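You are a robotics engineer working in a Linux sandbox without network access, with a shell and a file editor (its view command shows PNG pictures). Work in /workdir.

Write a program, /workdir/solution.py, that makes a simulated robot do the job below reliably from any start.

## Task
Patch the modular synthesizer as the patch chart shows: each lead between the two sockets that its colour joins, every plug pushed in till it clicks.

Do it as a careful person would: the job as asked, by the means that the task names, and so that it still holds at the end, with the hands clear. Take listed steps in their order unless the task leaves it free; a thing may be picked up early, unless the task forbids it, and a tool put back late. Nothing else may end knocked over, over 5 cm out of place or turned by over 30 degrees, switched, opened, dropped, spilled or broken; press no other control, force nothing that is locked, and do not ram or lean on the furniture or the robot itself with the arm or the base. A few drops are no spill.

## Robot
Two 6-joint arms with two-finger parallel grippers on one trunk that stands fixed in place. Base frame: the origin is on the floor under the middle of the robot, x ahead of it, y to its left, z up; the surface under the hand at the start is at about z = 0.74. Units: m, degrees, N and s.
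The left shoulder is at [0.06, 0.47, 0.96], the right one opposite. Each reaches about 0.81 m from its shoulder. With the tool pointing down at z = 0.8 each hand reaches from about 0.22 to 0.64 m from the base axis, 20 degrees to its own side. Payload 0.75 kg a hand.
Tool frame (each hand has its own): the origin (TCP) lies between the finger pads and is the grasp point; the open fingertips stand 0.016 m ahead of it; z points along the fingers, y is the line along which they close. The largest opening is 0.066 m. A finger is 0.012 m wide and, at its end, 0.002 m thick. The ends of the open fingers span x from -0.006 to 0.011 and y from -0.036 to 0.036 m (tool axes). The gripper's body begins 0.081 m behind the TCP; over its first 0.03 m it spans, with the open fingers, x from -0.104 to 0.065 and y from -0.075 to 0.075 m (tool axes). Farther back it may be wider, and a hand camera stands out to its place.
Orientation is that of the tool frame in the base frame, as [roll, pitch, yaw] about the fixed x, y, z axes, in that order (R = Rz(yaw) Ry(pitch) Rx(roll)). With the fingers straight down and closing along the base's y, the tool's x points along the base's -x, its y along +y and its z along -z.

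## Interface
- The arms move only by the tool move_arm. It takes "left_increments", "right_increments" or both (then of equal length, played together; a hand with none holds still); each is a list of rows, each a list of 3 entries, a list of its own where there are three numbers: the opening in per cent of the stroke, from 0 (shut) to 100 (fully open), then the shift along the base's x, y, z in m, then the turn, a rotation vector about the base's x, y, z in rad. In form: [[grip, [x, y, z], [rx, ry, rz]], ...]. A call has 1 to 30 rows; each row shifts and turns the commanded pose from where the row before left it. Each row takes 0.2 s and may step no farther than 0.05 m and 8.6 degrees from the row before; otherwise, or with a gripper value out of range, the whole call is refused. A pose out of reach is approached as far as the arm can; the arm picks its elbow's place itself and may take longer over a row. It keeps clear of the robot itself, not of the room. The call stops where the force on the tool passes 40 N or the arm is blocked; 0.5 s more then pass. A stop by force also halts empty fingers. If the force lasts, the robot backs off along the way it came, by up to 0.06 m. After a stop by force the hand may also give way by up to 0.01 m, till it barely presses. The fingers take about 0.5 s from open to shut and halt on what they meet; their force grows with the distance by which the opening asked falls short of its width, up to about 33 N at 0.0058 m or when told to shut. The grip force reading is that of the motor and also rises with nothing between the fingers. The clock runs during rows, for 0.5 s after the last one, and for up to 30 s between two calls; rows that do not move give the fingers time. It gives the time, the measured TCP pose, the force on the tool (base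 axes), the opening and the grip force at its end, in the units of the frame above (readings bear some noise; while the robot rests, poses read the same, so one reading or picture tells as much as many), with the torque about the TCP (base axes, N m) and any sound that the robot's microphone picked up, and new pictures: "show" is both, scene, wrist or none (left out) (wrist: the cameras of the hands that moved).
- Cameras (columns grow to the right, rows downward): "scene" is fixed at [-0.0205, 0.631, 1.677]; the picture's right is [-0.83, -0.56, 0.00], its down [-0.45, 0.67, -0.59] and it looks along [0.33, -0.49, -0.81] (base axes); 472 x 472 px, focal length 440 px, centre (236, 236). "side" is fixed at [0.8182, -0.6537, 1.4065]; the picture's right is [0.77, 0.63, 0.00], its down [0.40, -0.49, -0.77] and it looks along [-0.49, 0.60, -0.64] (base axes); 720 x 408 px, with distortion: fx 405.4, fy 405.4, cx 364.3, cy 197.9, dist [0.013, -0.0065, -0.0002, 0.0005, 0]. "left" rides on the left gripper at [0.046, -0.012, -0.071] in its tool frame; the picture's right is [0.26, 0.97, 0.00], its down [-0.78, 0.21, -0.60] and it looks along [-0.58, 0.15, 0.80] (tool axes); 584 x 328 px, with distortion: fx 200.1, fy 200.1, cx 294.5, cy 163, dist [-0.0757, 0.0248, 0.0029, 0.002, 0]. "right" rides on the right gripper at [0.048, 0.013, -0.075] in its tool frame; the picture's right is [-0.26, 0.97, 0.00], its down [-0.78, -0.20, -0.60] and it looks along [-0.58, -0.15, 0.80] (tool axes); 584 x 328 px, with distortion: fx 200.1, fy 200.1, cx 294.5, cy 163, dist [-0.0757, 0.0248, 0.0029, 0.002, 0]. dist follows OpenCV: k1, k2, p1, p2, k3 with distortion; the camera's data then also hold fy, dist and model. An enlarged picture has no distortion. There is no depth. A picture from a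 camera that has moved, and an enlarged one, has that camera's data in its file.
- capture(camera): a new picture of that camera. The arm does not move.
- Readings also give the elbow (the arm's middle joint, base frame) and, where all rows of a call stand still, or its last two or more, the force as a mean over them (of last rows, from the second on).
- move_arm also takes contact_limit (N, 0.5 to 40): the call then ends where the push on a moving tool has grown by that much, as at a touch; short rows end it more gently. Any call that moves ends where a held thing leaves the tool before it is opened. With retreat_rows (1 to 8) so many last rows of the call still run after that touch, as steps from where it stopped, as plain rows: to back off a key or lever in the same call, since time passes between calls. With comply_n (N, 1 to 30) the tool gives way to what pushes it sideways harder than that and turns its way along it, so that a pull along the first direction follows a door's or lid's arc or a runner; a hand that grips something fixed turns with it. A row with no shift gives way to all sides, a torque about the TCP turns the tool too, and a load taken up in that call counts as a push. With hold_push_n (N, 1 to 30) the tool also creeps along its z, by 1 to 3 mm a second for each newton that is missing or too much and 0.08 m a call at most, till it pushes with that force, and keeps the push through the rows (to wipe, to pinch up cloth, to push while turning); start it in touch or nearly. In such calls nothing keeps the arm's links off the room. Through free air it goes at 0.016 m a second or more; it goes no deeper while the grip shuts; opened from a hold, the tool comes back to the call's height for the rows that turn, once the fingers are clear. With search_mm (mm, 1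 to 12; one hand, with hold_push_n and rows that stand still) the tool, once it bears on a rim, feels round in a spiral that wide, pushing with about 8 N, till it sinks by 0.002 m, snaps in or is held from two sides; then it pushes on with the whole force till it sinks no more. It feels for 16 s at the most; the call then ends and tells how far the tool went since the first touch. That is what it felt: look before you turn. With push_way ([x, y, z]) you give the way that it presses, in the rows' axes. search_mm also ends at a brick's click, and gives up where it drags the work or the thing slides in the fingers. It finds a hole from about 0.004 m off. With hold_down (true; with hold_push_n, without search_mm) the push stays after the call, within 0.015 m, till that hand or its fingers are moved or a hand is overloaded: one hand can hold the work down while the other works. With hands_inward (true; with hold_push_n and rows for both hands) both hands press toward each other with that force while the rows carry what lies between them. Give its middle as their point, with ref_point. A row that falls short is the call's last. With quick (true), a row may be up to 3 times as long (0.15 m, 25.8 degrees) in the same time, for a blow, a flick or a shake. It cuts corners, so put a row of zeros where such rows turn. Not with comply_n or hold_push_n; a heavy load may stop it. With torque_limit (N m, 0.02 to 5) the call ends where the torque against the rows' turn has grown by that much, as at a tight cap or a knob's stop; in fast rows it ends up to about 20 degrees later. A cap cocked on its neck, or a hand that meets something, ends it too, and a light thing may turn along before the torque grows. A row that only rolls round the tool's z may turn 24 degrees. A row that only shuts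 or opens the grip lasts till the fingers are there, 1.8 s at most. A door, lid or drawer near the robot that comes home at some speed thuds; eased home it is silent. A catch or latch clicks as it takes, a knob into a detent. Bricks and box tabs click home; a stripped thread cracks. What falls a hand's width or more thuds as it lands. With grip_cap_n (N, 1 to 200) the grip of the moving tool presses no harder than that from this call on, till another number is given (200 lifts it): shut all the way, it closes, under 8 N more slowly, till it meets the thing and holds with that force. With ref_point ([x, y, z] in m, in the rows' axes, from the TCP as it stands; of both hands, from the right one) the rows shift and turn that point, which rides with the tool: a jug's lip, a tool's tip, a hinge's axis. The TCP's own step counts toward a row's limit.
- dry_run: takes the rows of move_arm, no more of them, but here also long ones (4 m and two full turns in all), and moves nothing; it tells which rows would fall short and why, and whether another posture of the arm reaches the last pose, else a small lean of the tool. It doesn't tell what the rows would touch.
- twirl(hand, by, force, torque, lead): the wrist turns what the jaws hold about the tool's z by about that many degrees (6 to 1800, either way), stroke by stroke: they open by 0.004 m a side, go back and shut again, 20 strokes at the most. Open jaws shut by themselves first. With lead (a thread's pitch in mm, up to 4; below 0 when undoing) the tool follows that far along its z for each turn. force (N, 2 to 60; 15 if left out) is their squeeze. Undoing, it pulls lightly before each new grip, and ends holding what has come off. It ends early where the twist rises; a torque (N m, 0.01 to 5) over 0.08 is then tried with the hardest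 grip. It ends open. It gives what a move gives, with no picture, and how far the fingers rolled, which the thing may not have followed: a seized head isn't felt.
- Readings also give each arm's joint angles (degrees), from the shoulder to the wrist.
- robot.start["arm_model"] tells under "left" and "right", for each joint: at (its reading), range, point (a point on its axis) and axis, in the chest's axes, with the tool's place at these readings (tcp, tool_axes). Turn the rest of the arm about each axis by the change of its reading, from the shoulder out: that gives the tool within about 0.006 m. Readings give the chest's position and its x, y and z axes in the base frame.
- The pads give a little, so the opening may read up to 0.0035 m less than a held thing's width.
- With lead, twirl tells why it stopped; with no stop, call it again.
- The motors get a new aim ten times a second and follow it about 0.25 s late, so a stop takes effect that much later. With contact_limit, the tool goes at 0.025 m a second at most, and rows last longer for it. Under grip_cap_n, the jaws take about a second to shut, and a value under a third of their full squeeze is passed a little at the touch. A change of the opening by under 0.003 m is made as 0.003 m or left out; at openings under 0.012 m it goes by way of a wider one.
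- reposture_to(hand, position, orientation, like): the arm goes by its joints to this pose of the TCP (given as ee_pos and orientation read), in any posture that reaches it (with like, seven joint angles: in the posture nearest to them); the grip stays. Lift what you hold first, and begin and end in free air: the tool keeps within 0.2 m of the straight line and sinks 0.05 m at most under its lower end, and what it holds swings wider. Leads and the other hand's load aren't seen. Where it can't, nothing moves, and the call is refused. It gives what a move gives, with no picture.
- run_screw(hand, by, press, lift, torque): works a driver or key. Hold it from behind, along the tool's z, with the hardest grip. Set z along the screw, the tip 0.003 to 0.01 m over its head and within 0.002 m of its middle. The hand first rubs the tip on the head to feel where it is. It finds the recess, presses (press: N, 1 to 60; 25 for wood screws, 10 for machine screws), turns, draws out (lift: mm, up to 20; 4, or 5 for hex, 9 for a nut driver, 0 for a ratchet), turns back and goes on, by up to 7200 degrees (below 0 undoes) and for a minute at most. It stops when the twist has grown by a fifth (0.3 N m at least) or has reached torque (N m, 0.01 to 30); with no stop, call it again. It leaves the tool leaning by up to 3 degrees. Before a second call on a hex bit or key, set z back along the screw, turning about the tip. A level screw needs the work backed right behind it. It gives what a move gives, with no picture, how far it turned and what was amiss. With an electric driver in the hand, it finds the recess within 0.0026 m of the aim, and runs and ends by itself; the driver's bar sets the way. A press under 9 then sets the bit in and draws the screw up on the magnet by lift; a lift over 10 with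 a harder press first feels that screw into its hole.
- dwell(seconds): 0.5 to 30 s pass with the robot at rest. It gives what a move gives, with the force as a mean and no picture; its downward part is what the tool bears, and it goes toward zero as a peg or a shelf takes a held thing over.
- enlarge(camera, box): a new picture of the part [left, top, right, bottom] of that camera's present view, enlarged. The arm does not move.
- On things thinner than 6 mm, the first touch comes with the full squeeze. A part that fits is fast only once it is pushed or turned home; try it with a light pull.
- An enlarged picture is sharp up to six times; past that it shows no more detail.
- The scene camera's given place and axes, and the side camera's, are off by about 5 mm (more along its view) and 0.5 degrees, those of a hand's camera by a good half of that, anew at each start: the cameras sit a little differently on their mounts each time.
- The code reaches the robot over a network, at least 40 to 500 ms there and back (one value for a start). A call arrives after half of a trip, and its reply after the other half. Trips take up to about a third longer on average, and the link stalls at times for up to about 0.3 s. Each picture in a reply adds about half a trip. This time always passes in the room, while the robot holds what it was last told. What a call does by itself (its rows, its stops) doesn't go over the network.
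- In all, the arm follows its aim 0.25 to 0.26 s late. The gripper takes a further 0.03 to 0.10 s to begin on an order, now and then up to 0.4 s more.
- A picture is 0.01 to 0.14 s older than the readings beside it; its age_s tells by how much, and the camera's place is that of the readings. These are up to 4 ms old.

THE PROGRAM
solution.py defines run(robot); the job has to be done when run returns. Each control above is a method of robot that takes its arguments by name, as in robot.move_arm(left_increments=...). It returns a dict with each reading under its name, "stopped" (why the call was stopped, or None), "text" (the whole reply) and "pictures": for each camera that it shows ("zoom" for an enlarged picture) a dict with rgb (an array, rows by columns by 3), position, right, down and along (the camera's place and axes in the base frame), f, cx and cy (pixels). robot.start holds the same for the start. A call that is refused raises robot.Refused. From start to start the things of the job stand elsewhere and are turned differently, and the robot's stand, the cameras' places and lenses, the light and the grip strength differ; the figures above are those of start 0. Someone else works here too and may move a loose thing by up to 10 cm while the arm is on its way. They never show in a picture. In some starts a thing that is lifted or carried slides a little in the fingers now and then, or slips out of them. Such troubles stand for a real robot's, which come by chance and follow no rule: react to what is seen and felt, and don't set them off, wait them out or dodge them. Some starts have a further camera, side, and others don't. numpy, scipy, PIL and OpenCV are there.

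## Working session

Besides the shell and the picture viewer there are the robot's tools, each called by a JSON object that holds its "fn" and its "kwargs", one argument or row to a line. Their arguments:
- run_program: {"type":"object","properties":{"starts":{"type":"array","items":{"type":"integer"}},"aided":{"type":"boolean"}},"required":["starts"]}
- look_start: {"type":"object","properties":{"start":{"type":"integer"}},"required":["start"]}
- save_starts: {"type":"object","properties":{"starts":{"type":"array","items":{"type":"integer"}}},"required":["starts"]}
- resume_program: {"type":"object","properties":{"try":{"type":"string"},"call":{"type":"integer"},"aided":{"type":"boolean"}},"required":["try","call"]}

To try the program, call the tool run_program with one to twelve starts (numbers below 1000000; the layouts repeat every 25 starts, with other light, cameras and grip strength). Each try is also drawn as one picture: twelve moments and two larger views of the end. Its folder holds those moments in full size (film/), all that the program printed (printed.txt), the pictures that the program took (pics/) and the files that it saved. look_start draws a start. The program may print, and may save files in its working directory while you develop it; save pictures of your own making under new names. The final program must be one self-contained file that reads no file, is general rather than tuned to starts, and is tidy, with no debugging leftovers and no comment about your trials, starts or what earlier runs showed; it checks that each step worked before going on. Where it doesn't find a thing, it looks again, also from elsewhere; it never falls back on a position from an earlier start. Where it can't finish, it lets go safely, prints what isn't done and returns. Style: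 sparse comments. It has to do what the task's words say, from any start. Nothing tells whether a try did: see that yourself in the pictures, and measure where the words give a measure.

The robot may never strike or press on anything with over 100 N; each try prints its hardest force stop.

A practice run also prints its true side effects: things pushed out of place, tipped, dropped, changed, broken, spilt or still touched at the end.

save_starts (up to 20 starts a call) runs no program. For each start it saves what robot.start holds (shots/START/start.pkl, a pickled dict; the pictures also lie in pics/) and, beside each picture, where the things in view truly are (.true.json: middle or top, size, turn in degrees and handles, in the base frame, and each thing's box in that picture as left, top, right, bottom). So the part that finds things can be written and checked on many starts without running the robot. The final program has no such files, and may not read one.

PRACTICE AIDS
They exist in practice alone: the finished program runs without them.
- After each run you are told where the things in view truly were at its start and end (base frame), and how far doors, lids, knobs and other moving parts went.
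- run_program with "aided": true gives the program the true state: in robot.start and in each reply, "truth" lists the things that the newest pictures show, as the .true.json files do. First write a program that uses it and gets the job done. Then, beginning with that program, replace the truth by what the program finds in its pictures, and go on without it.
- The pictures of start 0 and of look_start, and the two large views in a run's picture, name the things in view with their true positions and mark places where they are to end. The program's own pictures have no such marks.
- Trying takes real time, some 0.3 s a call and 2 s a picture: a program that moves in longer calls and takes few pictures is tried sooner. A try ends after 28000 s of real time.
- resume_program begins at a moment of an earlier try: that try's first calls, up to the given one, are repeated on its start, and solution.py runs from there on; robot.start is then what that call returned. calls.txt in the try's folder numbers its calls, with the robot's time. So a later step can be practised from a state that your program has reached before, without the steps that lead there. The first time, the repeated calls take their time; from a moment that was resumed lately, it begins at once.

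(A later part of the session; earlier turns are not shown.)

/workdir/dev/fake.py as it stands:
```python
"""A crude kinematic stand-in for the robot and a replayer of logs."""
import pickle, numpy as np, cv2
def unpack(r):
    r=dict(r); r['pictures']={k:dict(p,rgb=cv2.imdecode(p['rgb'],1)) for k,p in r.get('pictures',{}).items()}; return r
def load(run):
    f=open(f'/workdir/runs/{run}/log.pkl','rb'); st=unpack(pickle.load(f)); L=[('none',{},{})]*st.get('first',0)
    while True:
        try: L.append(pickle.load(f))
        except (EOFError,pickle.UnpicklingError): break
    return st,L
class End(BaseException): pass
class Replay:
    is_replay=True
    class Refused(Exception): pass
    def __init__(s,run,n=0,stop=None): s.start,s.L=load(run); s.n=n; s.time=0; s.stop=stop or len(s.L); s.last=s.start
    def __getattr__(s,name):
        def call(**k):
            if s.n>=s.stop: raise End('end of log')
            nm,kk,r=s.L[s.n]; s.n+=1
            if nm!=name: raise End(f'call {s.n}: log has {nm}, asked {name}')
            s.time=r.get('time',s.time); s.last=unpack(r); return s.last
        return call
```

```bash
cd /workdir; sed -n 1,320p src/f_job.py
```

```text
# ---------------------------------------------------------------- finding loose plugs

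class Finder(Rig):
    def __init__(self, robot):
        super().__init__(robot)
        self.last_seen = {}

    def case_distance(self, points):
        return box_distance((points - place(self.panel)) @ self.panel[:3, :3] * [1, 1, 0] - 0.03 * Z, CASE_LOW, CASE_HIGH)

    def support(self, view, ray):
        """Where a ray meets a barrel that lies on the synthesizer or on the table; None if it meets neither."""
        eye = place(view.pose)
        top, low = (eye + ray * (height + BARREL_RADIUS - eye[2]) / ray[2] for height in (place(self.panel)[2], self.table))
        point = top if self.case_distance(top) < 0 else low
        clear = self.chart_distance(np.linspace(eye, point, 80)).min() > 0.002
        return point if clear and 0.12 < point[0] < 0.85 and abs(point[1]) < 0.8 else None

    def locate(self, view, colour, guess):
        """A loose plug near a guessed place, with its score: lying flat if that fits, else in any pose."""
        ray = unit(guess - place(view.pose))
        point, flat = self.support(view, ray), (None, -1)
        if point is not None:
            flat = fit_plug([view], colour, near(facing(point, X)), [0.002, 0.015, 0.015, 6.3, 0.2])
        if flat[1] > 0.8:
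            return flat
        sight = facing(guess - 0.01 * ray, ray)
        plug, score = fit_plug([view], colour, lambda x: pose(apply(sight, x[..., None, :3])[..., 0, :]) @ rz(x[..., 3])
                               @ ry(np.pi / 2 + x[..., 4]), [0.015, 0.015, 0.05, 6.3, 1.6])
        return (plug, score - 0.1) if score - 0.1 > flat[1] and self.room(ends(plug)).min() > -0.006 else flat

    def spot(self, arm, view):
        """The loose plugs of the lead in work that a picture shows."""
        known = [self.seat(key) for key in self.seated if self.seated[key] == self.colour]
        known += [each.tool @ each.hold for each in self.arms if each.hold is not None]
        found = []
        for ray in barrels(view, self.colour, self.table + BARREL_RADIUS)[:6]:
            point = self.support(view, ray)
            if point is None or len(found + known) > 1 or any(hidden(view, point, plug, 0.004) for plug in known + found):
                continue
            plug, score = self.locate(view, self.colour, point)
            note('   spot', self.colour, place(plug) * 1000, axis(plug), score) #dev
            if 0.45 < score < 0.85:
                plug, score = self.locate(self.zoom(arm, place(plug), 0.055), self.colour, place(plug))
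                note('   spot zoomed', place(plug) * 1000, axis(plug), score) #dev
            if (score > 0.7 and view.shows(place(plug) + np.outer([-0.025, 0.025], axis(plug))).all()
                    and all(norm(place(plug) - place(each)) > 0.012 for each in found)):
                found.append(plug)
        return found

    def remember(self, view):
        """Notes where the leads that come later seem to lie."""
        for colour in set(COLOURS) - set(self.last_seen) - {self.colour}:
            for ray in barrels(view, colour, self.table + BARREL_RADIUS)[:3]:
                point = self.support(view, ray)
                if point is not None and self.case_distance(point) > 0 and self.locate(view, colour, point)[1] > 0.7:
                    self.last_seen[colour] = point
                    break

    def covered(self, arm, view, points):
        """Which places the hand's camera sees well: near enough, clear of the fingers and with nothing in the way."""
        sight = points - place(view.pose)
        local = sight @ arm.tool[:3, :3]
        free = self.room(points - np.array([0.02, 0.04, 0.07, 0.12])[:, None, None, None] * unit(sight)).min(0) > 0
        return (free & (norm(sight) < 0.45) & (local[..., 0] > -0.4 * local[..., 2])
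                & view.shows(points, 0.03 * view.f[0] / norm(sight)[..., None]))

    def find(self, arms, views=14):
        """Loose plugs of the lead in work; looks at the likeliest place not yet seen till one is found."""
        points = vec(*np.mgrid[0.22:0.8:0.02, -0.72:0.73:0.02], self.table + BARREL_RADIUS)
        points[self.case_distance(points) < 0, 2] += PANEL_HEIGHT
        aside = points[..., 1] - place(self.panel)[1]
        hint, tether = self.last_seen.get(self.colour), self.other_end()
        if hint is None:
            odds = np.exp(-((points[..., 0] - 0.55) / 0.15) ** 2 - ((abs(aside) - 0.32) / 0.2) ** 2) + 0.01
        else:
            odds = np.exp(-norm((points - hint)[..., :2]) / 0.07) + 0.001
        odds *= (self.chart_distance(points) > 0.005) * (1 if tether is None else norm(points - tether) < CORD + 0.08)
        odds *= np.max([arm.sign * aside > -0.15 for arm in arms], 0)
        for turn in range(views):
            point = points.reshape(-1, 3)[blur(odds, 2.5).argmax()]
            arm = max(arms, key=lambda arm: arm.sign * (point - place(self.panel))[1])
            if len(arms) > 1:
                self.park(self.other(arm))
            arm.grip = STROKE
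            odds *= np.where(norm((points - point)[..., :2]) < 0.05, 0.3, 1)
            try:
                view = self.look(arm, point, 0.34 if hint is None else 0.27, tilt=(8, 20, 0)[turn % 3] * DEG, aim=-15 * DEG)
            except Unreachable:
                continue
            odds *= np.where(self.covered(arm, view, points), 0.02, 1)
            self.remember(view)
            found = self.spot(arm, view)
            note('find', self.colour, point, [place(each) * 1000 for each in found]) #dev
            if found:
                self.last_seen[self.colour] = np.mean([place(plug) for plug in found], 0)
                return found
        raise Failed('no loose %s plug was found' % self.colour)


# ---------------------------------------------------------------- handling plugs

PAD = 0.0037
# Places along a plug where the fingers close on it.
PIN_GRIP, NECK_GRIP, BARREL_GRIP, REAR_GRIP = 0.034, 0.011, -0.004, -0.009


def grasp(angle, along, depth):
    """A plug's pose in the tool's frame: its angle to the fingers, where on it they close, and where in them it lies."""
    return pose(vec(PAD, 0, depth)) @ ry(angle) @ pose(vec(0, 0, -along))


def grip_place(hold):
    return dot([PAD, 0, 0.008] - place(hold), axis(hold))


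def grip_angle(hold):
    return np.arctan2(hold[0, 2], hold[2, 2])


def from_behind(hold):
    return 8 * DEG < grip_angle(hold) < 52 * DEG and grip_place(hold) < 0.008 and norm(np.cross(
        [PAD, 0, 0.006] - place(hold), axis(hold))) < 0.007


def fits(opening, hold):
    """Whether the fingers' opening is that of this grip."""
    return 0.0035 < opening < 0.0065 if grip_place(hold) > BARREL_END + 0.003 else 0.0115 < opening < 0.0155


def nearest_roll(plug, hold, tool):
    """The pose nearest to the tool's that holds the plug so."""
    tools = plug @ rz(np.linspace(-np.pi, np.pi, 1441)) @ inv(hold)
    return tools[norm(between(tool, tools)[:, 3:]).argmin()]


def posed(x):
    """A plug's pose from its place, heading and slope."""
    return pose(x[..., :3]) @ rz(x[..., 3]) @ ry(np.pi / 2 + x[..., 4])


def dangling(tool, hold):
    """Soft cost of a hand's attitude: from behind, the cable has to hang away from the camera."""
    if from_behind(hold):
        return 5 * axis(tool, 1)[..., 2] ** 2 + 3 * over(-axis(tool, 0)[..., 2])
    return 2 * over(axis(tool)[..., 2] + 0.3)


class Handler(Finder):
    def ready_place(self, arm):
        """In front of the panel, so that the cable hangs clear of the sockets."""
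        return apply(self.panel, [[-0.13, 0.08 * arm.sign, 0.13]])[0]

    def open_place(self, arm):
        return np.array([0.44, place(self.panel)[1] + 0.32 * arm.sign, self.table + BARREL_RADIUS])

    def clutter(self, view, plug):
        """Places around a plug where a cable or another plug lies."""
        points = place(plug) + vec(*np.mgrid[-0.06:0.06:0.0014, -0.06:0.06:0.0014], -0.004).reshape(-1, 3)
        points = points[rod_distance(points, *ends(plug)) < 0.022]
        points = points[sample(coloured(view), view.project(points)) > 0.5]
        return points[~hidden(view, points, plug, 0.002)]

    def plan_pick(self, arm, plug, by_pin=True, clutter=np.zeros((0, 3))):
        against = self.standing(self.other(arm))

        def tools(x):
            return plug @ rz(x[..., 0]) @ inv(grasp(x[..., 1], x[..., 3], x[..., 2]))

        def cost(x, along, leeway, opening):
            tool = tools(x)
            q, before = arm.solve(tool), arm.solve(tool @ pose(-0.045 * Z))
            gap = self.clearance(self.body(arm, q, opening), against)
            local = abs(apply(inv(tool), clutter) - [PAD, 0, 0])
            caught = ((local[..., 0] < 0.008) & (local[..., 1] < opening / 2 + 0.004)).sum(-1)
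            return (arm.awkward(q) + 30 * arm.strain(before) + 2000 * over(-gap) + 8 * axis(tool, 1)[..., 2] ** 2
                    + 0.5 * (x[..., 1] + 80 * DEG) ** 2 + 300 * over(x[..., 2] - 0.012) + 30 * abs(x[..., 2] - 0.004)
                    + 0.1 * ((x[..., 3] - along) / leeway) ** 4 + np.minimum(0.06 * caught, 1.5 + 0.01 * caught))

        pin, barrel = [(PIN_GRIP, 0.004, 0.022), (PIN_GRIP, 0.004, 0.014)], [(REAR_GRIP, 0.004, 0.027), (REAR_GRIP, 0.004, 0.022)]
        options = []
        for (along, leeway, opening), penalty in zip(pin + barrel if by_pin else barrel + pin, (0, 0.3, 1.5, 1.8)):
            if not options or min(options)[0] > penalty + 0.3:
                best, value = minimise(lambda x: cost(x, along, leeway, opening), [0, -75 * DEG, 0.009, along],
                                       [np.pi, 50 * DEG, 0.005, leeway], size=200, first=1000)
                options.append((value + penalty, opening, best))
        value, opening, best = min(options)
        note('   pick plan', arm.side, best[:2] / DEG, best[2:] * 1000, opening, value, len(clutter), arm.solve(tools(best)) / DEG) #dev
        return value, tools(best), opening

    def pick(self, arm, plug, by_pin):
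        value, tool, opening = self.plan_pick(arm, plug, by_pin)
        for _ in range(3):
            if value > 10:
                raise Failed('the %s plug cannot be reached' % self.colour)
            arm.grip = 0.045
            self.travel(arm, arm.solve(tool @ pose(-0.045 * Z)))
            view = self.zoom(arm, ends(plug), 0.025)
            plug, score = self.locate(view, self.colour, place(plug))
            if score < 0.7:
                raise Failed('the %s plug is not where it was' % self.colour)
            value, tool, opening = self.plan_pick(arm, plug, by_pin, self.clutter(view, plug))
            note('close', place(plug) * 1000, self.table * 1000, axis(plug), score, 'plan', value, opening * 1000) #dev
            miss = between(arm.tool, tool @ pose(-0.045 * Z))
            if value < 10 and norm(miss[:3]) < 0.035 and norm(miss[3:]) < 25 * DEG:
                break
        else:
            raise Failed('no steady view of the %s plug' % self.colour)
        arm.grip = opening
        self.glide(arm, tool @ pose(-0.016 * Z))
        self.settle(arm, tool @ pose(-0.014 * Z), 0.0035)
        self.glide(arm, tool @ pose(0.001 * Z), 0.04)
        self.take(arm, plug, tool)
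        self.glide(arm, pose(0.05 * Z) @ arm.tool)
        self.inspect(arm)

    def take(self, arm, plug, tool):
        hold = inv(arm.tool) @ plug
        note('at grip', between(tool, arm.tool)[:3] * 1000, arm.wrench[:3]) #dev
        self.set_grip(arm, 0)
        note('gripped', arm.side, arm.opening * 1000, place(hold) * 1000) #dev
        if not fits(arm.opening, hold):
            self.let_go(arm)
            raise Failed('the %s hand missed the plug' % arm.side)
        arm.hold = arm.anchor = pose(place(hold) * [1, 0, 1]) @ ry(grip_angle(hold))

    def let_go(self, arm, back=0.05):
        arm.hold = None
        self.set_grip(arm, 0.026)
        self.glide(arm, arm.tool @ pose(-back * Z))

    def inspect(self, arm, also=np.zeros((0, 3))):
        """Measures where the plug lies in the fingers."""
        if not fits(arm.opening, arm.anchor):
            raise Failed('the %s hand has lost its grip on the plug' % arm.side)
        view = self.zoom(arm, np.vstack([ends(arm.tool @ arm.hold), also]), 0.018)
        plug, score = fit_plug([view], self.colour, slipped(arm.tool @ arm.anchor, grip_place(arm.anchor)), np.full(5, 3.0), True)
        hold = inv(arm.tool) @ plug
        note('in hand', arm.side, place(hold) * 1000, float(grip_angle(hold) / DEG), 'along', grip_place(hold) * 1000, 'score', score, arm.opening * 1000) #dev
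        if score < 0.6:
            raise Failed('the plug was not seen in the %s hand' % arm.side)
        arm.hold = hold
        return view

    def carry(self, arm, home, more=lambda plugs, body: 0):
        """Brings the held plug near a place; more adds to the cost of a pose."""
        against = self.standing(self.other(arm))

        def joints(x):
            return arm.solve(posed(x) @ rz(x[..., 5]) @ inv(arm.hold))

        def cost(x):
            q = joints(x)
            body = self.body(arm, q, hold=arm.hold)
            return (arm.awkward(q) + 200 * over(0.04 - self.clearance(body, against)) + dangling(arm.forward(q), arm.hold)
                    + 0.2 * x[..., 3] ** 2 + x[..., 4] ** 2 + 60 * norm(x[..., :3] - home) ** 2 + more(posed(x), body))

        best, value = minimise(cost, np.r_[home, 0, 0.2, 0], [0.08, 0.1, 0.06, 1.5, 0.6, np.pi], size=150, first=800)
        note('carry', arm.side, best[:3] * 1000, best[3:] / DEG, value) #dev
        self.travel(arm, joints(best))

    def trailing(self, mate, held):
        """Where a lead's loose plug ends up when the other one is carried to a place."""
        toward = (held - boot(mate)) * [1, 1, 0]
        drag = norm(toward) - np.sqrt(over(CORD ** 2 - (held[2] - self.table) ** 2))
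        return facing(place(mate) + drag * unit(toward), -unit(toward)) if drag > 0.01 else mate

    def tow(self, arm, mate):
        """Draws the lead's other plug into the open if it would be left where the hand can hardly get at it."""
        if self.plan_pick(arm, self.trailing(mate, self.ready_place(arm)))[0] > 1.2:
            goal = self.open_place(arm)
            self.carry(arm, goal + 0.2 * unit((goal - place(mate)) * [1, 1, 0]) + 0.33 * Z)
            mate = facing(goal, X)
        self.last_seen[self.colour] = place(self.trailing(mate, self.ready_place(arm)))

    def put_down(self, arm):
        """Lays the plug on the open table, its pin pointing ahead."""
        home, tether, against = self.open_place(arm), self.other_end(arm), self.standing(self.other(arm))

        def tools(x):
            return posed(x) @ rz(x[..., 5]) @ inv(arm.hold)

        def cost(x):
            q, plug = arm.solve(tools(x)), ends(posed(x))
            gap = self.clearance(self.body(arm, q, 0.026, arm.hold), against)
            out = arm.awkward(q) + 2000 * over(0.002 - gap) + 100 * (x[..., 2] - self.table) + 10 * norm(x[..., :3] - home) ** 2
            out += 60 * over(0.06 - self.case_distance(plug)).max(-1) + 0.5 * x[..., 3] ** 2 + 2 * axis(tools(x), 1)[..., 2] ** 2
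            return out if tether is None else out + 60 * over(norm(plug[..., 0, :] - tether) - LEASH)

        best, value = minimise(cost, np.r_[home + [-0.06, -0.1 * arm.sign, 0.02], 0, 0.4, 0], [0.15, 0.25, 0.025, 1, 0.7, np.pi], rounds=20)
        note('put down', arm.side, best[:3] * 1000, best[3:] / DEG, value) #dev
        self.travel(arm, arm.solve(pose(0.06 * Z) @ tools(best)))
        self.glide(arm, tools(best), 0.06)
        self.last_seen[self.colour] = best[:3]
        self.let_go(arm)

    def plan_handover(self, giver, hold):
        taker, tether, home = self.other(giver), self.other_end(giver), self.ready_place(giver)

        def joints(x):
            tool = posed(x) @ rz(x[..., 6]) @ inv(hold)
            return (giver.solve(posed(x) @ rz(x[..., 5]) @ inv(giver.hold)), taker.solve(tool),
                    taker.solve(tool @ pose(-0.045 * Z)))

        def cost(x):
            give, take, before = joints(x)
            a, b = self.body(giver, give, 0.022), self.body(taker, take, 0.032)
            eye = place(taker.forward(before) @ taker.mount)
            sight = np.linspace(eye, x[..., :3], 6, axis=-2)[..., :5, :], np.full(5, 0.008)
            out = giver.awkward(give) + taker.awkward(take) + 30 * taker.strain(before)
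            out += 200 * (over(0.03 - self.clearance(a)) + over(0.03 - self.clearance(b)) + over(0.012 - apart(a, b)))
            out += 40 * (over(0.028 - np.minimum(apart(bulk(a), b), apart(a, bulk(b)))) + over(-apart(sight, a)))
            out += dangling(giver.forward(give), giver.hold) + dangling(taker.forward(take), hold)
            out += 0.3 * x[..., 3] ** 2 + 2 * (x[..., 4] - 0.35) ** 2 + 30 * norm(x[..., :3] - home) ** 2
            # So that the turn toward the socket leaves the cable on the giver's side.
            out += from_behind(hold) * over(-taker.sign * take[..., 5])
            return out if tether is None else out + 40 * over(norm(boot(posed(x)) - tether) - LEASH)
```

```bash
cd /workdir; sed -n 320,620p src/f_job.py
```

```text
        best, value = minimise(cost, np.r_[home, 0, 0.35, 0, np.pi], [0.06, 0.08, 0.04, 1, 0.4, np.pi, 0.5 if from_behind(hold) else np.pi],
                               rounds=18, size=150, first=1000)
        note('handover plan', best[:3] * 1000, best[3:] / DEG, value, joints(best)[0] / DEG, joints(best)[1] / DEG) #dev
        return joints(best)

    def hand_over(self, giver, hold):
        taker = self.other(giver)
        give, take, before = self.plan_handover(giver, hold)
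        if apart(self.body(giver, give, hold=giver.hold), self.standing(taker)) < 0.03:
            self.park(taker)
        planned = giver.hold
        self.travel(giver, give)
        self.inspect(giver)
        if norm(ends(giver.hold) - ends(planned)).max() > 0.012:
            return
        taker.grip = 0.04
        self.travel(taker, before)
        plug = giver.tool @ giver.hold
        seen, score = fit_plug([self.zoom(taker, ends(plug), 0.02)], self.colour, near(plug), [0.005, 0.005, 0.005, 0.08, 0.08], True)
        note('taker sees', between(plug, seen)[:3] * 1000, between(plug, seen)[3:] / DEG, score) #dev
        if score < 0.65:
            raise Failed('the %s hand does not see the plug' % taker.side)
        tool = nearest_roll(seen, hold, taker.forward(take))
        taker.grip = 0.03
        self.glide(taker, tool @ pose(-0.025 * Z))
        self.glide(taker, tool, 0.05)
        self.settle(taker, tool, 0.0025)
        snap(self, place(seen), 0.25) #dev
        self.take(taker, seen, tool)
        self.let_go(giver)
        self.inspect(taker)


# ---------------------------------------------------------------- the job

def shoulder_hold(angle):
    """The fingers shut on the boot, their tips against the back of the barrel."""
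    return pose([0.0075, 0, 0.0163]) @ ry(angle) @ pose(0.0183 * Z)


def behind_hold(angle):
    return grasp(angle, BARREL_GRIP, 0.004)


class Job(Handler):
    def __init__(self, robot):
        super().__init__(robot)
        self.patch, self.unclicked, self.single = {}, set(), False

    def plan_insert(self, arm, key, holds=behind_hold):
        """Cost, tool's pose and grip angle for a plug that is home; holds gives the grip for an angle."""
        ring = place(self.seat(key)) - BARREL_END * Z
        others = np.array([place(self.seat(each)) + z * Z for each in self.seated if each != key for z in (0, 0.02, 0.04)] + [Z]) - ring

        def tools(x):
            return self.seat(key) @ rz(x[..., 0]) @ inv(holds(x[..., 1]))

        def cost(x):
            tool = tools(x)
            q, before = arm.solve(tool), arm.solve(pose(0.08 * Z) @ tool)
            gap = self.clearance(self.body(arm, q, 0.024), without=key)
            sight = unit(place(tool @ arm.mount) + 0.044 * Z - ring)[..., None, :]
            blocked = over(0.018 - np.where(dot(others, sight) > 0, norm(np.cross(others, sight)), 1)).max(-1)
            return (arm.awkward(q) + arm.awkward(before) + 300 * over(0.004 - gap) + 40 * blocked
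                    + 3 * (x[..., 1] - 25 * DEG) ** 2 + 30 * over(abs(x[..., 1] - 30 * DEG) - 13 * DEG))

        best, value = minimise(cost, [0, 33 * DEG], [np.pi, 15 * DEG], rounds=8, size=100, first=500)
        note('insert plan', arm.side, key, best / DEG, value, arm.solve(tools(best)) / DEG) #dev
        return value, tools(best), grip_angle(holds(best[1]))

    def stand_by(self, arm, key, tool):
        """Brings the second plug of a lead within its reach of the socket, out of the other hand's way."""
        other = self.other(arm)
        bodies = [self.body(other, other.solve(each), 0.03, other.hold) for each in (tool, pose(0.09 * Z) @ tool)]
        tethers = np.array([boot(self.seat(key)), boot(self.seat(key)) + 0.09 * Z, self.other_end(arm)])
        self.carry(arm, self.ready_place(arm) + 0.07 * arm.sign * Y, lambda plugs, body: (
            sum(100 * over(0.06 - apart(body, each)) for each in bodies)
            + 60 * over(norm(boot(plugs)[..., None, :] - tethers) - LEASH + 0.02).max(-1)))

    def line_up(self, arm, key):
        """The tool's pose with its plug home in the socket, from a picture of both; also the ring's pose and the picture."""
        ring = self.panel @ pose(SOCKETS[key])
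        view = self.inspect(arm, [place(ring)])
        if not from_behind(arm.hold):
            raise Failed('the plug has slipped in the fingers')
        seen, share = centre_ring(view, ring, arm.tool @ arm.hold)
        note('ring', place(inv(ring) @ seen) * 1000, share, 'tip', apply(inv(seen), ends(arm.tool @ arm.hold))[1] * 1000) #dev
        ring = seen if share > 0.3 else ring
        return nearest_roll(ring @ pose(BARREL_END * Z) @ ry(np.pi), arm.hold, arm.tool), ring, view

    def press(self, arm, home, force, sway, advance=0.003):
        """Pushes straight down while rocking the plug, so that no side load jams it; gives the way left to home."""
        height = place(arm.tool - home)[2] - advance
        joints = arm.solve(pose(height * Z) @ home)
        friction = 0.8 * PLAY * np.sign(arm.solve(pose((height - 0.004) * Z) @ home) - joints) * [0, 1, 1, 0, 0, 0]
        turn, radius = np.arange(12) * np.pi / 4, sway * np.array([0.4, 0.8, 1, 1, 1, 1, 0.8, 0.6, 0.5, 0.4, 0.2, 0])
        commands = joints - arm.offset - sag(joints) + friction + arm.yielding(
            joints, vec(radius * np.cos(turn), radius * np.sin(turn), -force, 0, 0, 0))
        commands += np.outer(over(1 - np.arange(1, 13) / 3), arm.command - commands[-1])
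        self.drive(arm, commands)
        note('press', force, (place(arm.tool) - place(home)) * 1000, arm.wrench[:3], self.clicks) #dev
        return place(arm.tool - home)[2]

    def free_side(self, arm, view, ring):
        """A step from the ring's middle to where no cable lies."""
        turn = np.arange(16) * np.pi / 8
        steps = 0.009 * vec(np.cos(turn), np.sin(turn), 0)
        points = place(ring) + steps[:, None] * np.array([0.4, 0.7, 1, 1.3])[:, None] + 0.002 * Z
        cable = np.where(hidden(view, points, arm.tool @ arm.hold), 0.1, sample(coloured(view), view.project(points))).mean(1)
        return steps[ndimage.gaussian_filter1d(cable, 1.5, mode='wrap').argmin()]

    def enter(self, arm, key):
        """Sets the pin into the socket; gives the tool's pose with the plug home."""
        error = np.zeros(3)
        for attempt in range(5):
            home, ring, view = self.line_up(arm, key)
            home = pose(-error) @ home
            above = pose((PIN_LENGTH + 0.014) * Z) @ home
            if norm(ends(arm.tool @ arm.hold) - ends(above @ arm.hold)).max() > 0.007:
                self.glide(arm, above, 0.04)
                home, ring, view = self.line_up(arm, key)
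                home = pose(-error) @ home
            # After a miss the pin slides in from the side, which shoves a cable off the hole.
            aside = self.free_side(arm, view, ring) * (attempt % 2)
            self.glide(arm, pose(aside + (PIN_LENGTH + 0.006) * Z) @ home, 0.04)
            self.settle(arm, pose(aside + (PIN_LENGTH + 0.005) * Z) @ home, 0.0018)
            if aside.any():
                self.glide(arm, pose(aside + PIN_LENGTH * Z) @ home, 0.02)
                self.glide(arm, pose(PIN_LENGTH * Z) @ home, 0.01)
            self.glide(arm, pose((PIN_LENGTH - 0.003) * Z) @ home, 0.02)
            left = place(arm.tool - home)[2]
            note('down', (place(arm.tool) - place(home)) * 1000, arm.wrench[:3]) #dev
            for _ in range(3):
                before, left = left, self.press(arm, home, 2.5, 2, 0.004)
                if left < PIN_LENGTH - 0.006 or before - left < 0.001:
                    break
            if left < PIN_LENGTH - 0.006:
                return home
            # The tip rests on the ring, which tells its distance from the camera better than a picture does.
            self.relax(arm)
            _, ring, view = self.line_up(arm, key)
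            sight = ends(arm.tool @ arm.hold)[1] + PIN_RADIUS * Z - place(view.pose)
            error = sight * ((place(ring) + PIN_RADIUS * Z - place(view.pose))[2] / sight[2] - 1)
            note('stalled', error * 1000) #dev
            error *= norm(error) < 0.004
            self.glide(arm, pose(0.014 * Z) @ arm.tool, 0.04)
        raise Failed('the pin did not find its socket')

    def push_home(self, arm, key, home, forces):
        clicks = self.clicks
        try:
            for force in forces:
                if self.press(arm, home, force, 4) < -0.005 or self.clicks > clicks:
                    break
            self.relax(arm)
        finally:
            if self.clicks > clicks:
                self.unclicked.discard(key)
            self.let_go(arm, 0.07)
        snap(self, place(self.panel) + [-0.05, 0, 0], 0.3) #dev

    def insert(self, arm, key):
        tool = self.plan_insert(arm, key, lambda _: arm.hold)[1]
        if self.other(arm).hold is None:
            self.park(self.other(arm))
        else:
            self.stand_by(self.other(arm), key, tool)
        above = arm.solve(pose((PIN_LENGTH + 0.06) * Z) @ tool)
        if self.panel_moved(arm, self.view(arm, self.travel(arm, above, show='wrist'))):
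            return
        if abs(above - arm.joints).max() > 0.1:
            self.travel(arm, above)
        self.inspect(arm)
        if from_behind(arm.hold):
            self.glide(arm, pose((PIN_LENGTH + 0.014) * Z) @ nearest_roll(self.seat(key), arm.hold, tool))
            checkpoint(self) #dev
            home = self.enter(arm, key)
            self.seated[key] = self.colour
            self.unclicked.add(key)
            self.push_home(arm, key, home, BARREL_FORCES)

    def standing_plug(self, view, key):
        """How far a plug stands out of its socket, with the picture's score."""
        plug, score = fit_plug([view], self.seated[key], near(self.seat(key) @ pose(-0.008 * Z)), [0.002, 0.002, 0.03, 0.05, 0.05], True)
        note('stands', key, place(inv(self.seat(key)) @ plug) * 1000, score) #dev
        return place(plug - self.seat(key))[2], score

    def drive_home(self, key):
        """Pushes on the back of a plug that stands in its socket but has not clicked."""
        plans = [(*self.plan_insert(arm, key, shoulder_hold)[:2], arm) for arm in self.arms if arm.hold is None]
        _, home, arm = min(plans, key=lambda plan: plan[0])
        if self.other(arm).hold is None:
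            self.park(self.other(arm))
        arm.grip = 0.03
        self.travel(arm, arm.solve(pose(0.02 * Z) @ home @ pose(-0.035 * Z)))
        height, score = self.standing_plug(self.zoom(arm, ends(self.seat(key)), 0.025), key)
        if score < 0.55 or height > PIN_LENGTH - 0.002:
            self.last_seen[self.seated.pop(key)] = place(self.seat(key))
            self.unclicked.discard(key)
            raise Failed('the plug does not stand in its socket')
        self.glide(arm, pose((max(height, 0) + 0.003) * Z) @ home, 0.04)
        self.settle(arm, pose((max(height, 0) + 0.003) * Z) @ home, 0.0015)
        self.set_grip(arm, 0)
        note('on boot', arm.opening * 1000) #dev
        self.push_home(arm, key, home, SHOULDER_FORCES)
        if key in self.unclicked:
            if abs(height) > 0.0015:
                raise Failed('the plug did not click')
            self.unclicked.discard(key)

    def choose(self, keys, handy):
        """The plan, arm and socket to go on with; handy is the arm that can get the plug soonest."""
        plans = [(self.plan_insert(arm, key), arm, key) for key in keys for arm in self.arms]
        return min(plans, key=lambda p: p[0][0] + 1.2 * (p[1] is not handy) + 3 * p[1].sign * SOCKETS[p[2]][1])

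    def fetch(self, arms, keys, views=14):
        """Picks up a loose plug: by its pin for the other arm, by its barrel if it has to come back to this one."""
        plugs = self.find(arms, views)
        choices = [min(((self.plan_pick(arm, plug)[0] + norm(place(plug) - arm.shoulder), arm, plug) for arm in arms),
                       key=lambda choice: choice[0]) for plug in plugs]
        # Of two easy ones the harder first, as the other is drawn along.
        choices.sort(key=lambda choice: -choice[0] if choice[0] < 1.6 else choice[0])
        _, arm, plug = choices[0]
        if self.other(arm).hold is None:
            self.park(self.other(arm))
        self.pick(arm, plug, self.choose(keys, self.other(arm))[1] is not arm)
        if len(choices) > 1:
            self.tow(arm, choices[1][2])

    def step(self, keys):
        """Takes the lead in work one move nearer to its open sockets."""
        holders = sorted((arm for arm in self.arms if arm.hold is not None), key=lambda arm: not from_behind(arm.hold))
        if not holders:
            return self.fetch(self.arms, keys)
        holder, other = holders[0], self.other(holders[0])
        by_pin = grip_place(holder.hold) > BARREL_END
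        (value, _, angle), arm, key = self.choose(keys, other if by_pin else holder)
        if arm is holder and from_behind(arm.hold) and self.plan_insert(arm, key, lambda _: arm.hold)[0] < value + 3:
            if len(keys) > 1 and other.hold is None and not self.single:
                self.single = True
                return self.fetch([other], [each for each in keys if each != key], 4)
            self.insert(arm, key)
        elif other.hold is not None:
            self.put_down(other)
        elif arm is other and by_pin:
            self.hand_over(holder, behind_hold(angle))
        elif arm is holder and not by_pin:
            self.hand_over(holder, grasp(-80 * DEG, PIN_GRIP + 0.001, 0.008))
        else:
            self.put_down(holder)

    def recover(self, start_over):
        """Gets the hands out of contact, and empties those whose grip is in doubt."""
        for arm in self.arms:
            if arm.hold is not None and arm.opening < 0.0015:
                arm.hold, self.last_seen[self.colour] = None, place(arm.tool)
            if arm.hold is None and arm.grip < 0.01:
                self.set_grip(arm, 0.026)
            if self.clearance(self.standing(arm)) < 0.02:
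                self.glide(arm, pose(0.05 * Z) @ arm.tool)
        for arm in self.arms:
            if arm.hold is not None and (start_over or not fits(arm.opening, arm.anchor)):
                self.put_down(arm)

    def patch_lead(self, colour):
        self.colour, self.single, troubles, pending = colour, False, 0, False
        for _ in range(24):
            keys = [key for key in self.patch[colour] if key not in self.seated]
            loose = [key for key in self.patch[colour] if key in self.unclicked]
            try:
                if pending:
                    self.recover(troubles % 3 == 0)
                    pending = False
                if troubles >= MOST_TROUBLES or not keys + loose:
                    break
                checkpoint(self) #dev
                self.drive_home(loose[0]) if loose else self.step(keys)
            except Failed as trouble:
                print('%s lead: %s' % (colour, trouble))
                note('TROUBLE', trouble) #dev
                snap(self, place(self.panel), 0.5) #dev
                troubles, pending = troubles + 1, True
                if troubles > MOST_TROUBLES + 1:
                    break

    def work(self):
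        if not self.patch:
            self.calibrate()
            self.patch = self.read_chart()
        # Near sockets first: the cables hang toward the robot.
        for colour in sorted(self.patch, key=lambda c: (sorted(-row for _, row in self.patch[c])[::-1], -max(self.patch[c])[0])):
            self.patch_lead(colour)
        for arm in self.arms:
            self.park(arm)


BARREL_FORCES, SHOULDER_FORCES, MOST_TROUBLES = (7, 12, 17, 20, 23, 25), (6, 14, 20, 25, 29, 32), 6
```

```bash
cd /workdir; cat dev/harness.py dev/x11.py dev/x13.py dev/x14.py dev/build.py dev/pics.py
```

```text
# ======== development harness ========
import pickle, time, traceback, os
np.set_printoptions(precision=2, suppress=True, linewidth=220)


def _pack(reply):
    out = dict(reply)
    out['pictures'] = {k: dict(p, rgb=cv2.imencode('.png', np.ascontiguousarray(p['rgb']))[1]) for k, p in reply.get('pictures', {}).items()}
    return out


class Recorder:
    def __init__(self, robot):
        self.inner, self.start, self.Refused, self.n, self.time = robot, robot.start, robot.Refused, globals().get('FIRST', 0), 0
        self.file = open('log.pkl', 'wb'); pickle.dump(dict(_pack(robot.start), first=self.n), self.file)
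        self.last = robot.start

    def __getattr__(self, name):
        def call(**k):
            r = getattr(self.inner, name)(**k); self.n += 1
            pickle.dump((name, k, _pack(r)), self.file); self.file.flush()
            self.time = r.get('time', self.time); self.last = r
            x = [l for l in r['text'].split('\n') if not l.startswith(('left_', 'right_', 'chest', 'time', 'left joints', 'right joints', 'truth'))]
            if x and name == 'move_arm': note('#', r['stopped'], [l[:400] for l in x])
            return r
        return call


_REC = [None]
def note(*a):
    r = _REC[0]
    line = ' '.join([('[%d %.0fs]' % (r.n, r.time)) if r else ''] + [('%.2f' % x) if isinstance(x, float) else str(x) for x in a])
    with open('notes.txt', 'a') as f: f.write(line + '\n')
    if os.environ.get('ECHO'): print(line)


def checkpoint(job):
    if not hasattr(job.robot, 'file'): return
    r = job.robot; job.robot = None
    pickle.dump({k: v for k, v in job.__dict__.items()} if False else _plain(job), open('state_%d.pkl' % r.n, 'wb')); job.robot = r
    note('checkpoint')


def _plain(x, memo=None):
    memo = {} if memo is None else memo
    if id(x) in memo: return memo[id(x)]
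    if type(x).__module__ == Rig.__module__:
        out = memo[id(x)] = {'__class__': type(x).__name__}
        out.update({k: _plain(v, memo) for k, v in x.__dict__.items() if k != 'rgb'}); return out
    if isinstance(x, list): return [_plain(v, memo) for v in x]
    if isinstance(x, dict): return {k: _plain(v, memo) for k, v in x.items()}
    return x


def _rich(x, memo):
    if id(x) in memo: return memo[id(x)]
    if isinstance(x, dict) and '__class__' in x:
        out = memo[id(x)] = object.__new__(globals()[x['__class__']])
        out.__dict__.update({k: _rich(v, memo) for k, v in x.items() if k != '__class__'}); return out
    if isinstance(x, list): return [_rich(v, memo) for v in x]
    if isinstance(x, dict): return {k: _rich(v, memo) for k, v in x.items()}
    return x


def restore(path, robot):
    job = _rich(pickle.load(open(path, 'rb')), {}); job.robot = robot
    return job


def snap(job, point, half=0.2):
    if not hasattr(job.robot, 'file'): return
    """Outside pictures for the developer."""
    for cam in (['side'] if 'side' in _CAMS else ['scene']):
        v = View(_CAMS[cam], camera_pose(_CAMS[cam])); u = v.project(np.array([point]))[0]; r = v.f[0] * half / norm(point - place(v.pose))
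        box = np.r_[np.clip(u - r, 0, v.size - 10), np.clip(u + r, 10, v.size)].astype(int).tolist()
        p = job.robot.enlarge(camera=cam, box=box)['pictures']['zoom']
        cv2.imwrite('snap_%03d_%s.jpg' % (job.robot.n, cam), p['rgb'][..., ::-1])


_CAMS = {}
def run(robot):
    _REC[0] = rec = robot if type(robot).__name__ in ('Replay', 'Sim') else Recorder(robot)
    _CAMS.update(robot.start['pictures'] if 'CAMS' not in globals() else CAMS)
    try:
        experiment(rec)
    except Exception:
        note(traceback.format_exc()); print(traceback.format_exc().split('\n')[-2])
def experiment(robot):
    J=Job(robot); J.work()
TESTS={29:('orange',''),31:('blue',''),32:('red',''),25:('orange',''),38:('yellow',''),36:('green',''),41:('orange',''),45:('yellow',''),46:('orange',''),
       27:('red','shoulder'),28:('blue','down'),30:('green','miss')}
def experiment(robot):
    global BARREL_FORCES, MOST_TROUBLES
    colour,kind=TESTS[int(os.getcwd().split('start')[-1])]; MOST_TROUBLES=3
    J=Job(robot); J.calibrate(); J.patch=J.read_chart()
    a=J.right
    for off in (0,0.01,0):
        before=a.tool; a.command=a.command+off*np.array([1,0,0,0,0,0]); J.resync(a); note('resync',between(before,a.tool)[:3]*1000,(a.command-a.reading+sag(a.joints))/DEG,robot.last['text'][-150:].replace('\n',' '))
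    if kind=='shoulder': BARREL_FORCES=(7,12)
    if kind=='miss':
        real=J.line_up; count=[0]
        def wrong(arm,key):
            h,r,v=real(arm,key); count[0]+=1
            return (pose([0.003,0.003,0])@h if count[0]==1 else h),r,v
        J.line_up=wrong; globals()['checkpoint']=lambda j:0
    if kind=='down':
        J.colour=colour; J.step(J.patch[colour]); J.step(J.patch[colour]); J.put_down(next(x for x in J.arms if x.hold is not None)); snap(J,place(J.panel),0.5)
    J.patch_lead(colour); note('DONE',J.seated,J.unclicked); print('DONE',J.seated,J.unclicked,robot.time)
    for arm in J.arms: J.park(arm)
    J.look(J.left,place(J.panel),0.27)
def experiment(robot):
    J=Job(robot); J.calibrate(); J.patch=J.read_chart(); checkpoint(J)
    s=int(os.getcwd().split('start')[-1])%25
    arm=J.right if s in(6,7) else J.left; sg=arm.sign; arm.grip=STROKE
    for p,az in {6:[([-0.07,-0.178,-0.058],60),([-0.11,-0.15,-0.058],30),([0.06,-0.178,-0.058],60)],7:[([0.08,-0.178,-0.058],60),([-0.07,-0.178,-0.058],60)],
                 5:[([-0.07,0.178,-0.058],-60),([-0.11,0.15,-0.058],-30)]}[s]:
        point=apply(J.panel,[p])[0]
        def tools(x): return pose(point)@rz(x[...,0])@ry(np.pi/2+x[...,1])@pose(-place(arm.mount)-x[...,3:]*Z)@rz(x[...,2])
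        def cost(x):
            q=arm.solve(tools(x)); cam=place(tools(x)@arm.mount)
            return 30*arm.strain(q)+500*over(0.006-J.clearance(J.body(arm,q,STROKE)))+40*(cam[...,2]-J.table)+(x[...,0]-az*DEG)**2+50*(x[...,3]-0.14)**2+x[...,2]**2
        b,v=minimise(cost,[az*DEG,0.3,0,0.14],[0.6,0.3,0.3,0.04]); note('low view',b,v)
        J.travel(arm,arm.solve(pose(0.08*Z)@tools(b))); J.glide(arm,tools(b),show='wrist'); J.zoom(arm,point,0.05); J.glide(arm,pose(0.08*Z)@tools(b))
    J.park(arm)
import sys,glob
parts=sorted(glob.glob('/workdir/src/[a-z]_*.py'))
s=''.join(open(f).read() for f in parts)
if len(sys.argv)>1:
    s=s.replace('def run(robot):','def real_run(robot):')+open('/workdir/dev/harness.py').read()+'\n'+open(sys.argv[1]).read()
else:
    s='\n'.join(l for l in s.split('\n') if not l.rstrip().endswith('#dev'))
open('/workdir/solution.py','w').write(s); compile(s,'solution.py','exec'); print(len(s.split('\n')),'lines')
"""python3 dev/pics.py run first last [cols scale] : montage of the pictures of those calls"""
import sys; sys.path.insert(0,'/workdir/dev')
from fake import *; from montage import montage
st,L=load(sys.argv[1]); sel=[]
for part in sys.argv[2].split(','):
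    a,_,b=part.partition('-'); sel+=range(int(a),int(b or a)+1)
ims=[];lab=[]
for i in sel:
    if i>len(L): break
    n,k,r=L[i-1]
    for c,p in unpack(r)['pictures'].items():
        im=p['rgb'][...,::-1].copy()
        if im.shape[0]>330: im=cv2.resize(im,None,fx=328/im.shape[0],fy=328/im.shape[0],interpolation=cv2.INTER_AREA)
        ims.append(im[:,:584]); lab.append(f"{i} {k.get('camera',c)}")
montage(ims,int(sys.argv[3]) if len(sys.argv)>3 else 3,'/workdir/view/m1.png',float(sys.argv[4]) if len(sys.argv)>4 else 0.8,lab)
```

```bash
cd /workdir; ls runs/017_start31 runs/017_start31/pics | head -80; tail -30 runs/017_start31/calls.txt | cut -c1-160
```

```text
runs/017_start31:
calls.txt
film
film.png
log.pkl
notes.txt
pics
printed.txt
solution.py
state_25.pkl

runs/017_start31/pics:
000_left.json
000_left.png
000_right.json
000_right.png
000_scene.json
000_scene.png
000_side.json
000_side.png
004_scene.json
004_scene.png
005_left.json
005_left.png
006_left.json
006_left.png
008_left.json
008_left.png
009_left.json
009_left.png
011_left.json
011_left.png
012_left.json
012_left.png
014_left.json
014_left.png
016_left.json
016_left.png
020_right.json
020_right.png
021_right.json
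021_right.png
023_right.json
023_right.png
024_right.json
024_right.png
026_right.json
026_right.png
027_right.json
027_right.png
029_right.json
029_right.png
031_right.json
031_right.png
032_right.json
032_right.png
035_left.json
035_left.png
040_right.json
040_right.png
041_zoom.json
041_zoom.png
046_right.json
046_right.png
047_zoom.json
047_zoom.png
053_right.json
053_right.png
054_zoom.json
054_zoom.png
11 37.9 s move_arm
12 45.2 s move_arm
13 46.3 s move_arm
14 48.5 s move_arm
15 53.5 s move_arm
16 56.8 s move_arm
17 62.4 s move_arm
18 66.0 s move_arm
19 71.6 s move_arm
20 76.8 s move_arm
21 79.8 s move_arm
22 85.6 s move_arm
23 89.8 s move_arm
24 92.7 s move_arm
25 96.5 s move_arm
26 102.0 s move_arm
27 104.3 s move_arm
28 104.8 s enlarge
29 107.2 s move_arm
30 114.7 s move_arm
31 116.8 s move_arm
32 119.0 s move_arm
33 119.5 s enlarge
34 121.9 s move_arm
35 129.6 s move_arm
36 131.6 s move_arm
37 133.9 s move_arm
38 134.4 s enlarge
39 136.8 s move_arm
40 141.8 s move_arm
```

```bash
cd /workdir; python3 dev/pics.py 017_start31 26-40 2 1.2; cp view/m1.png view/m31.png; python3 dev/pics.py 017_start32 26-40 2 1.2
```

```text
(no output)
```

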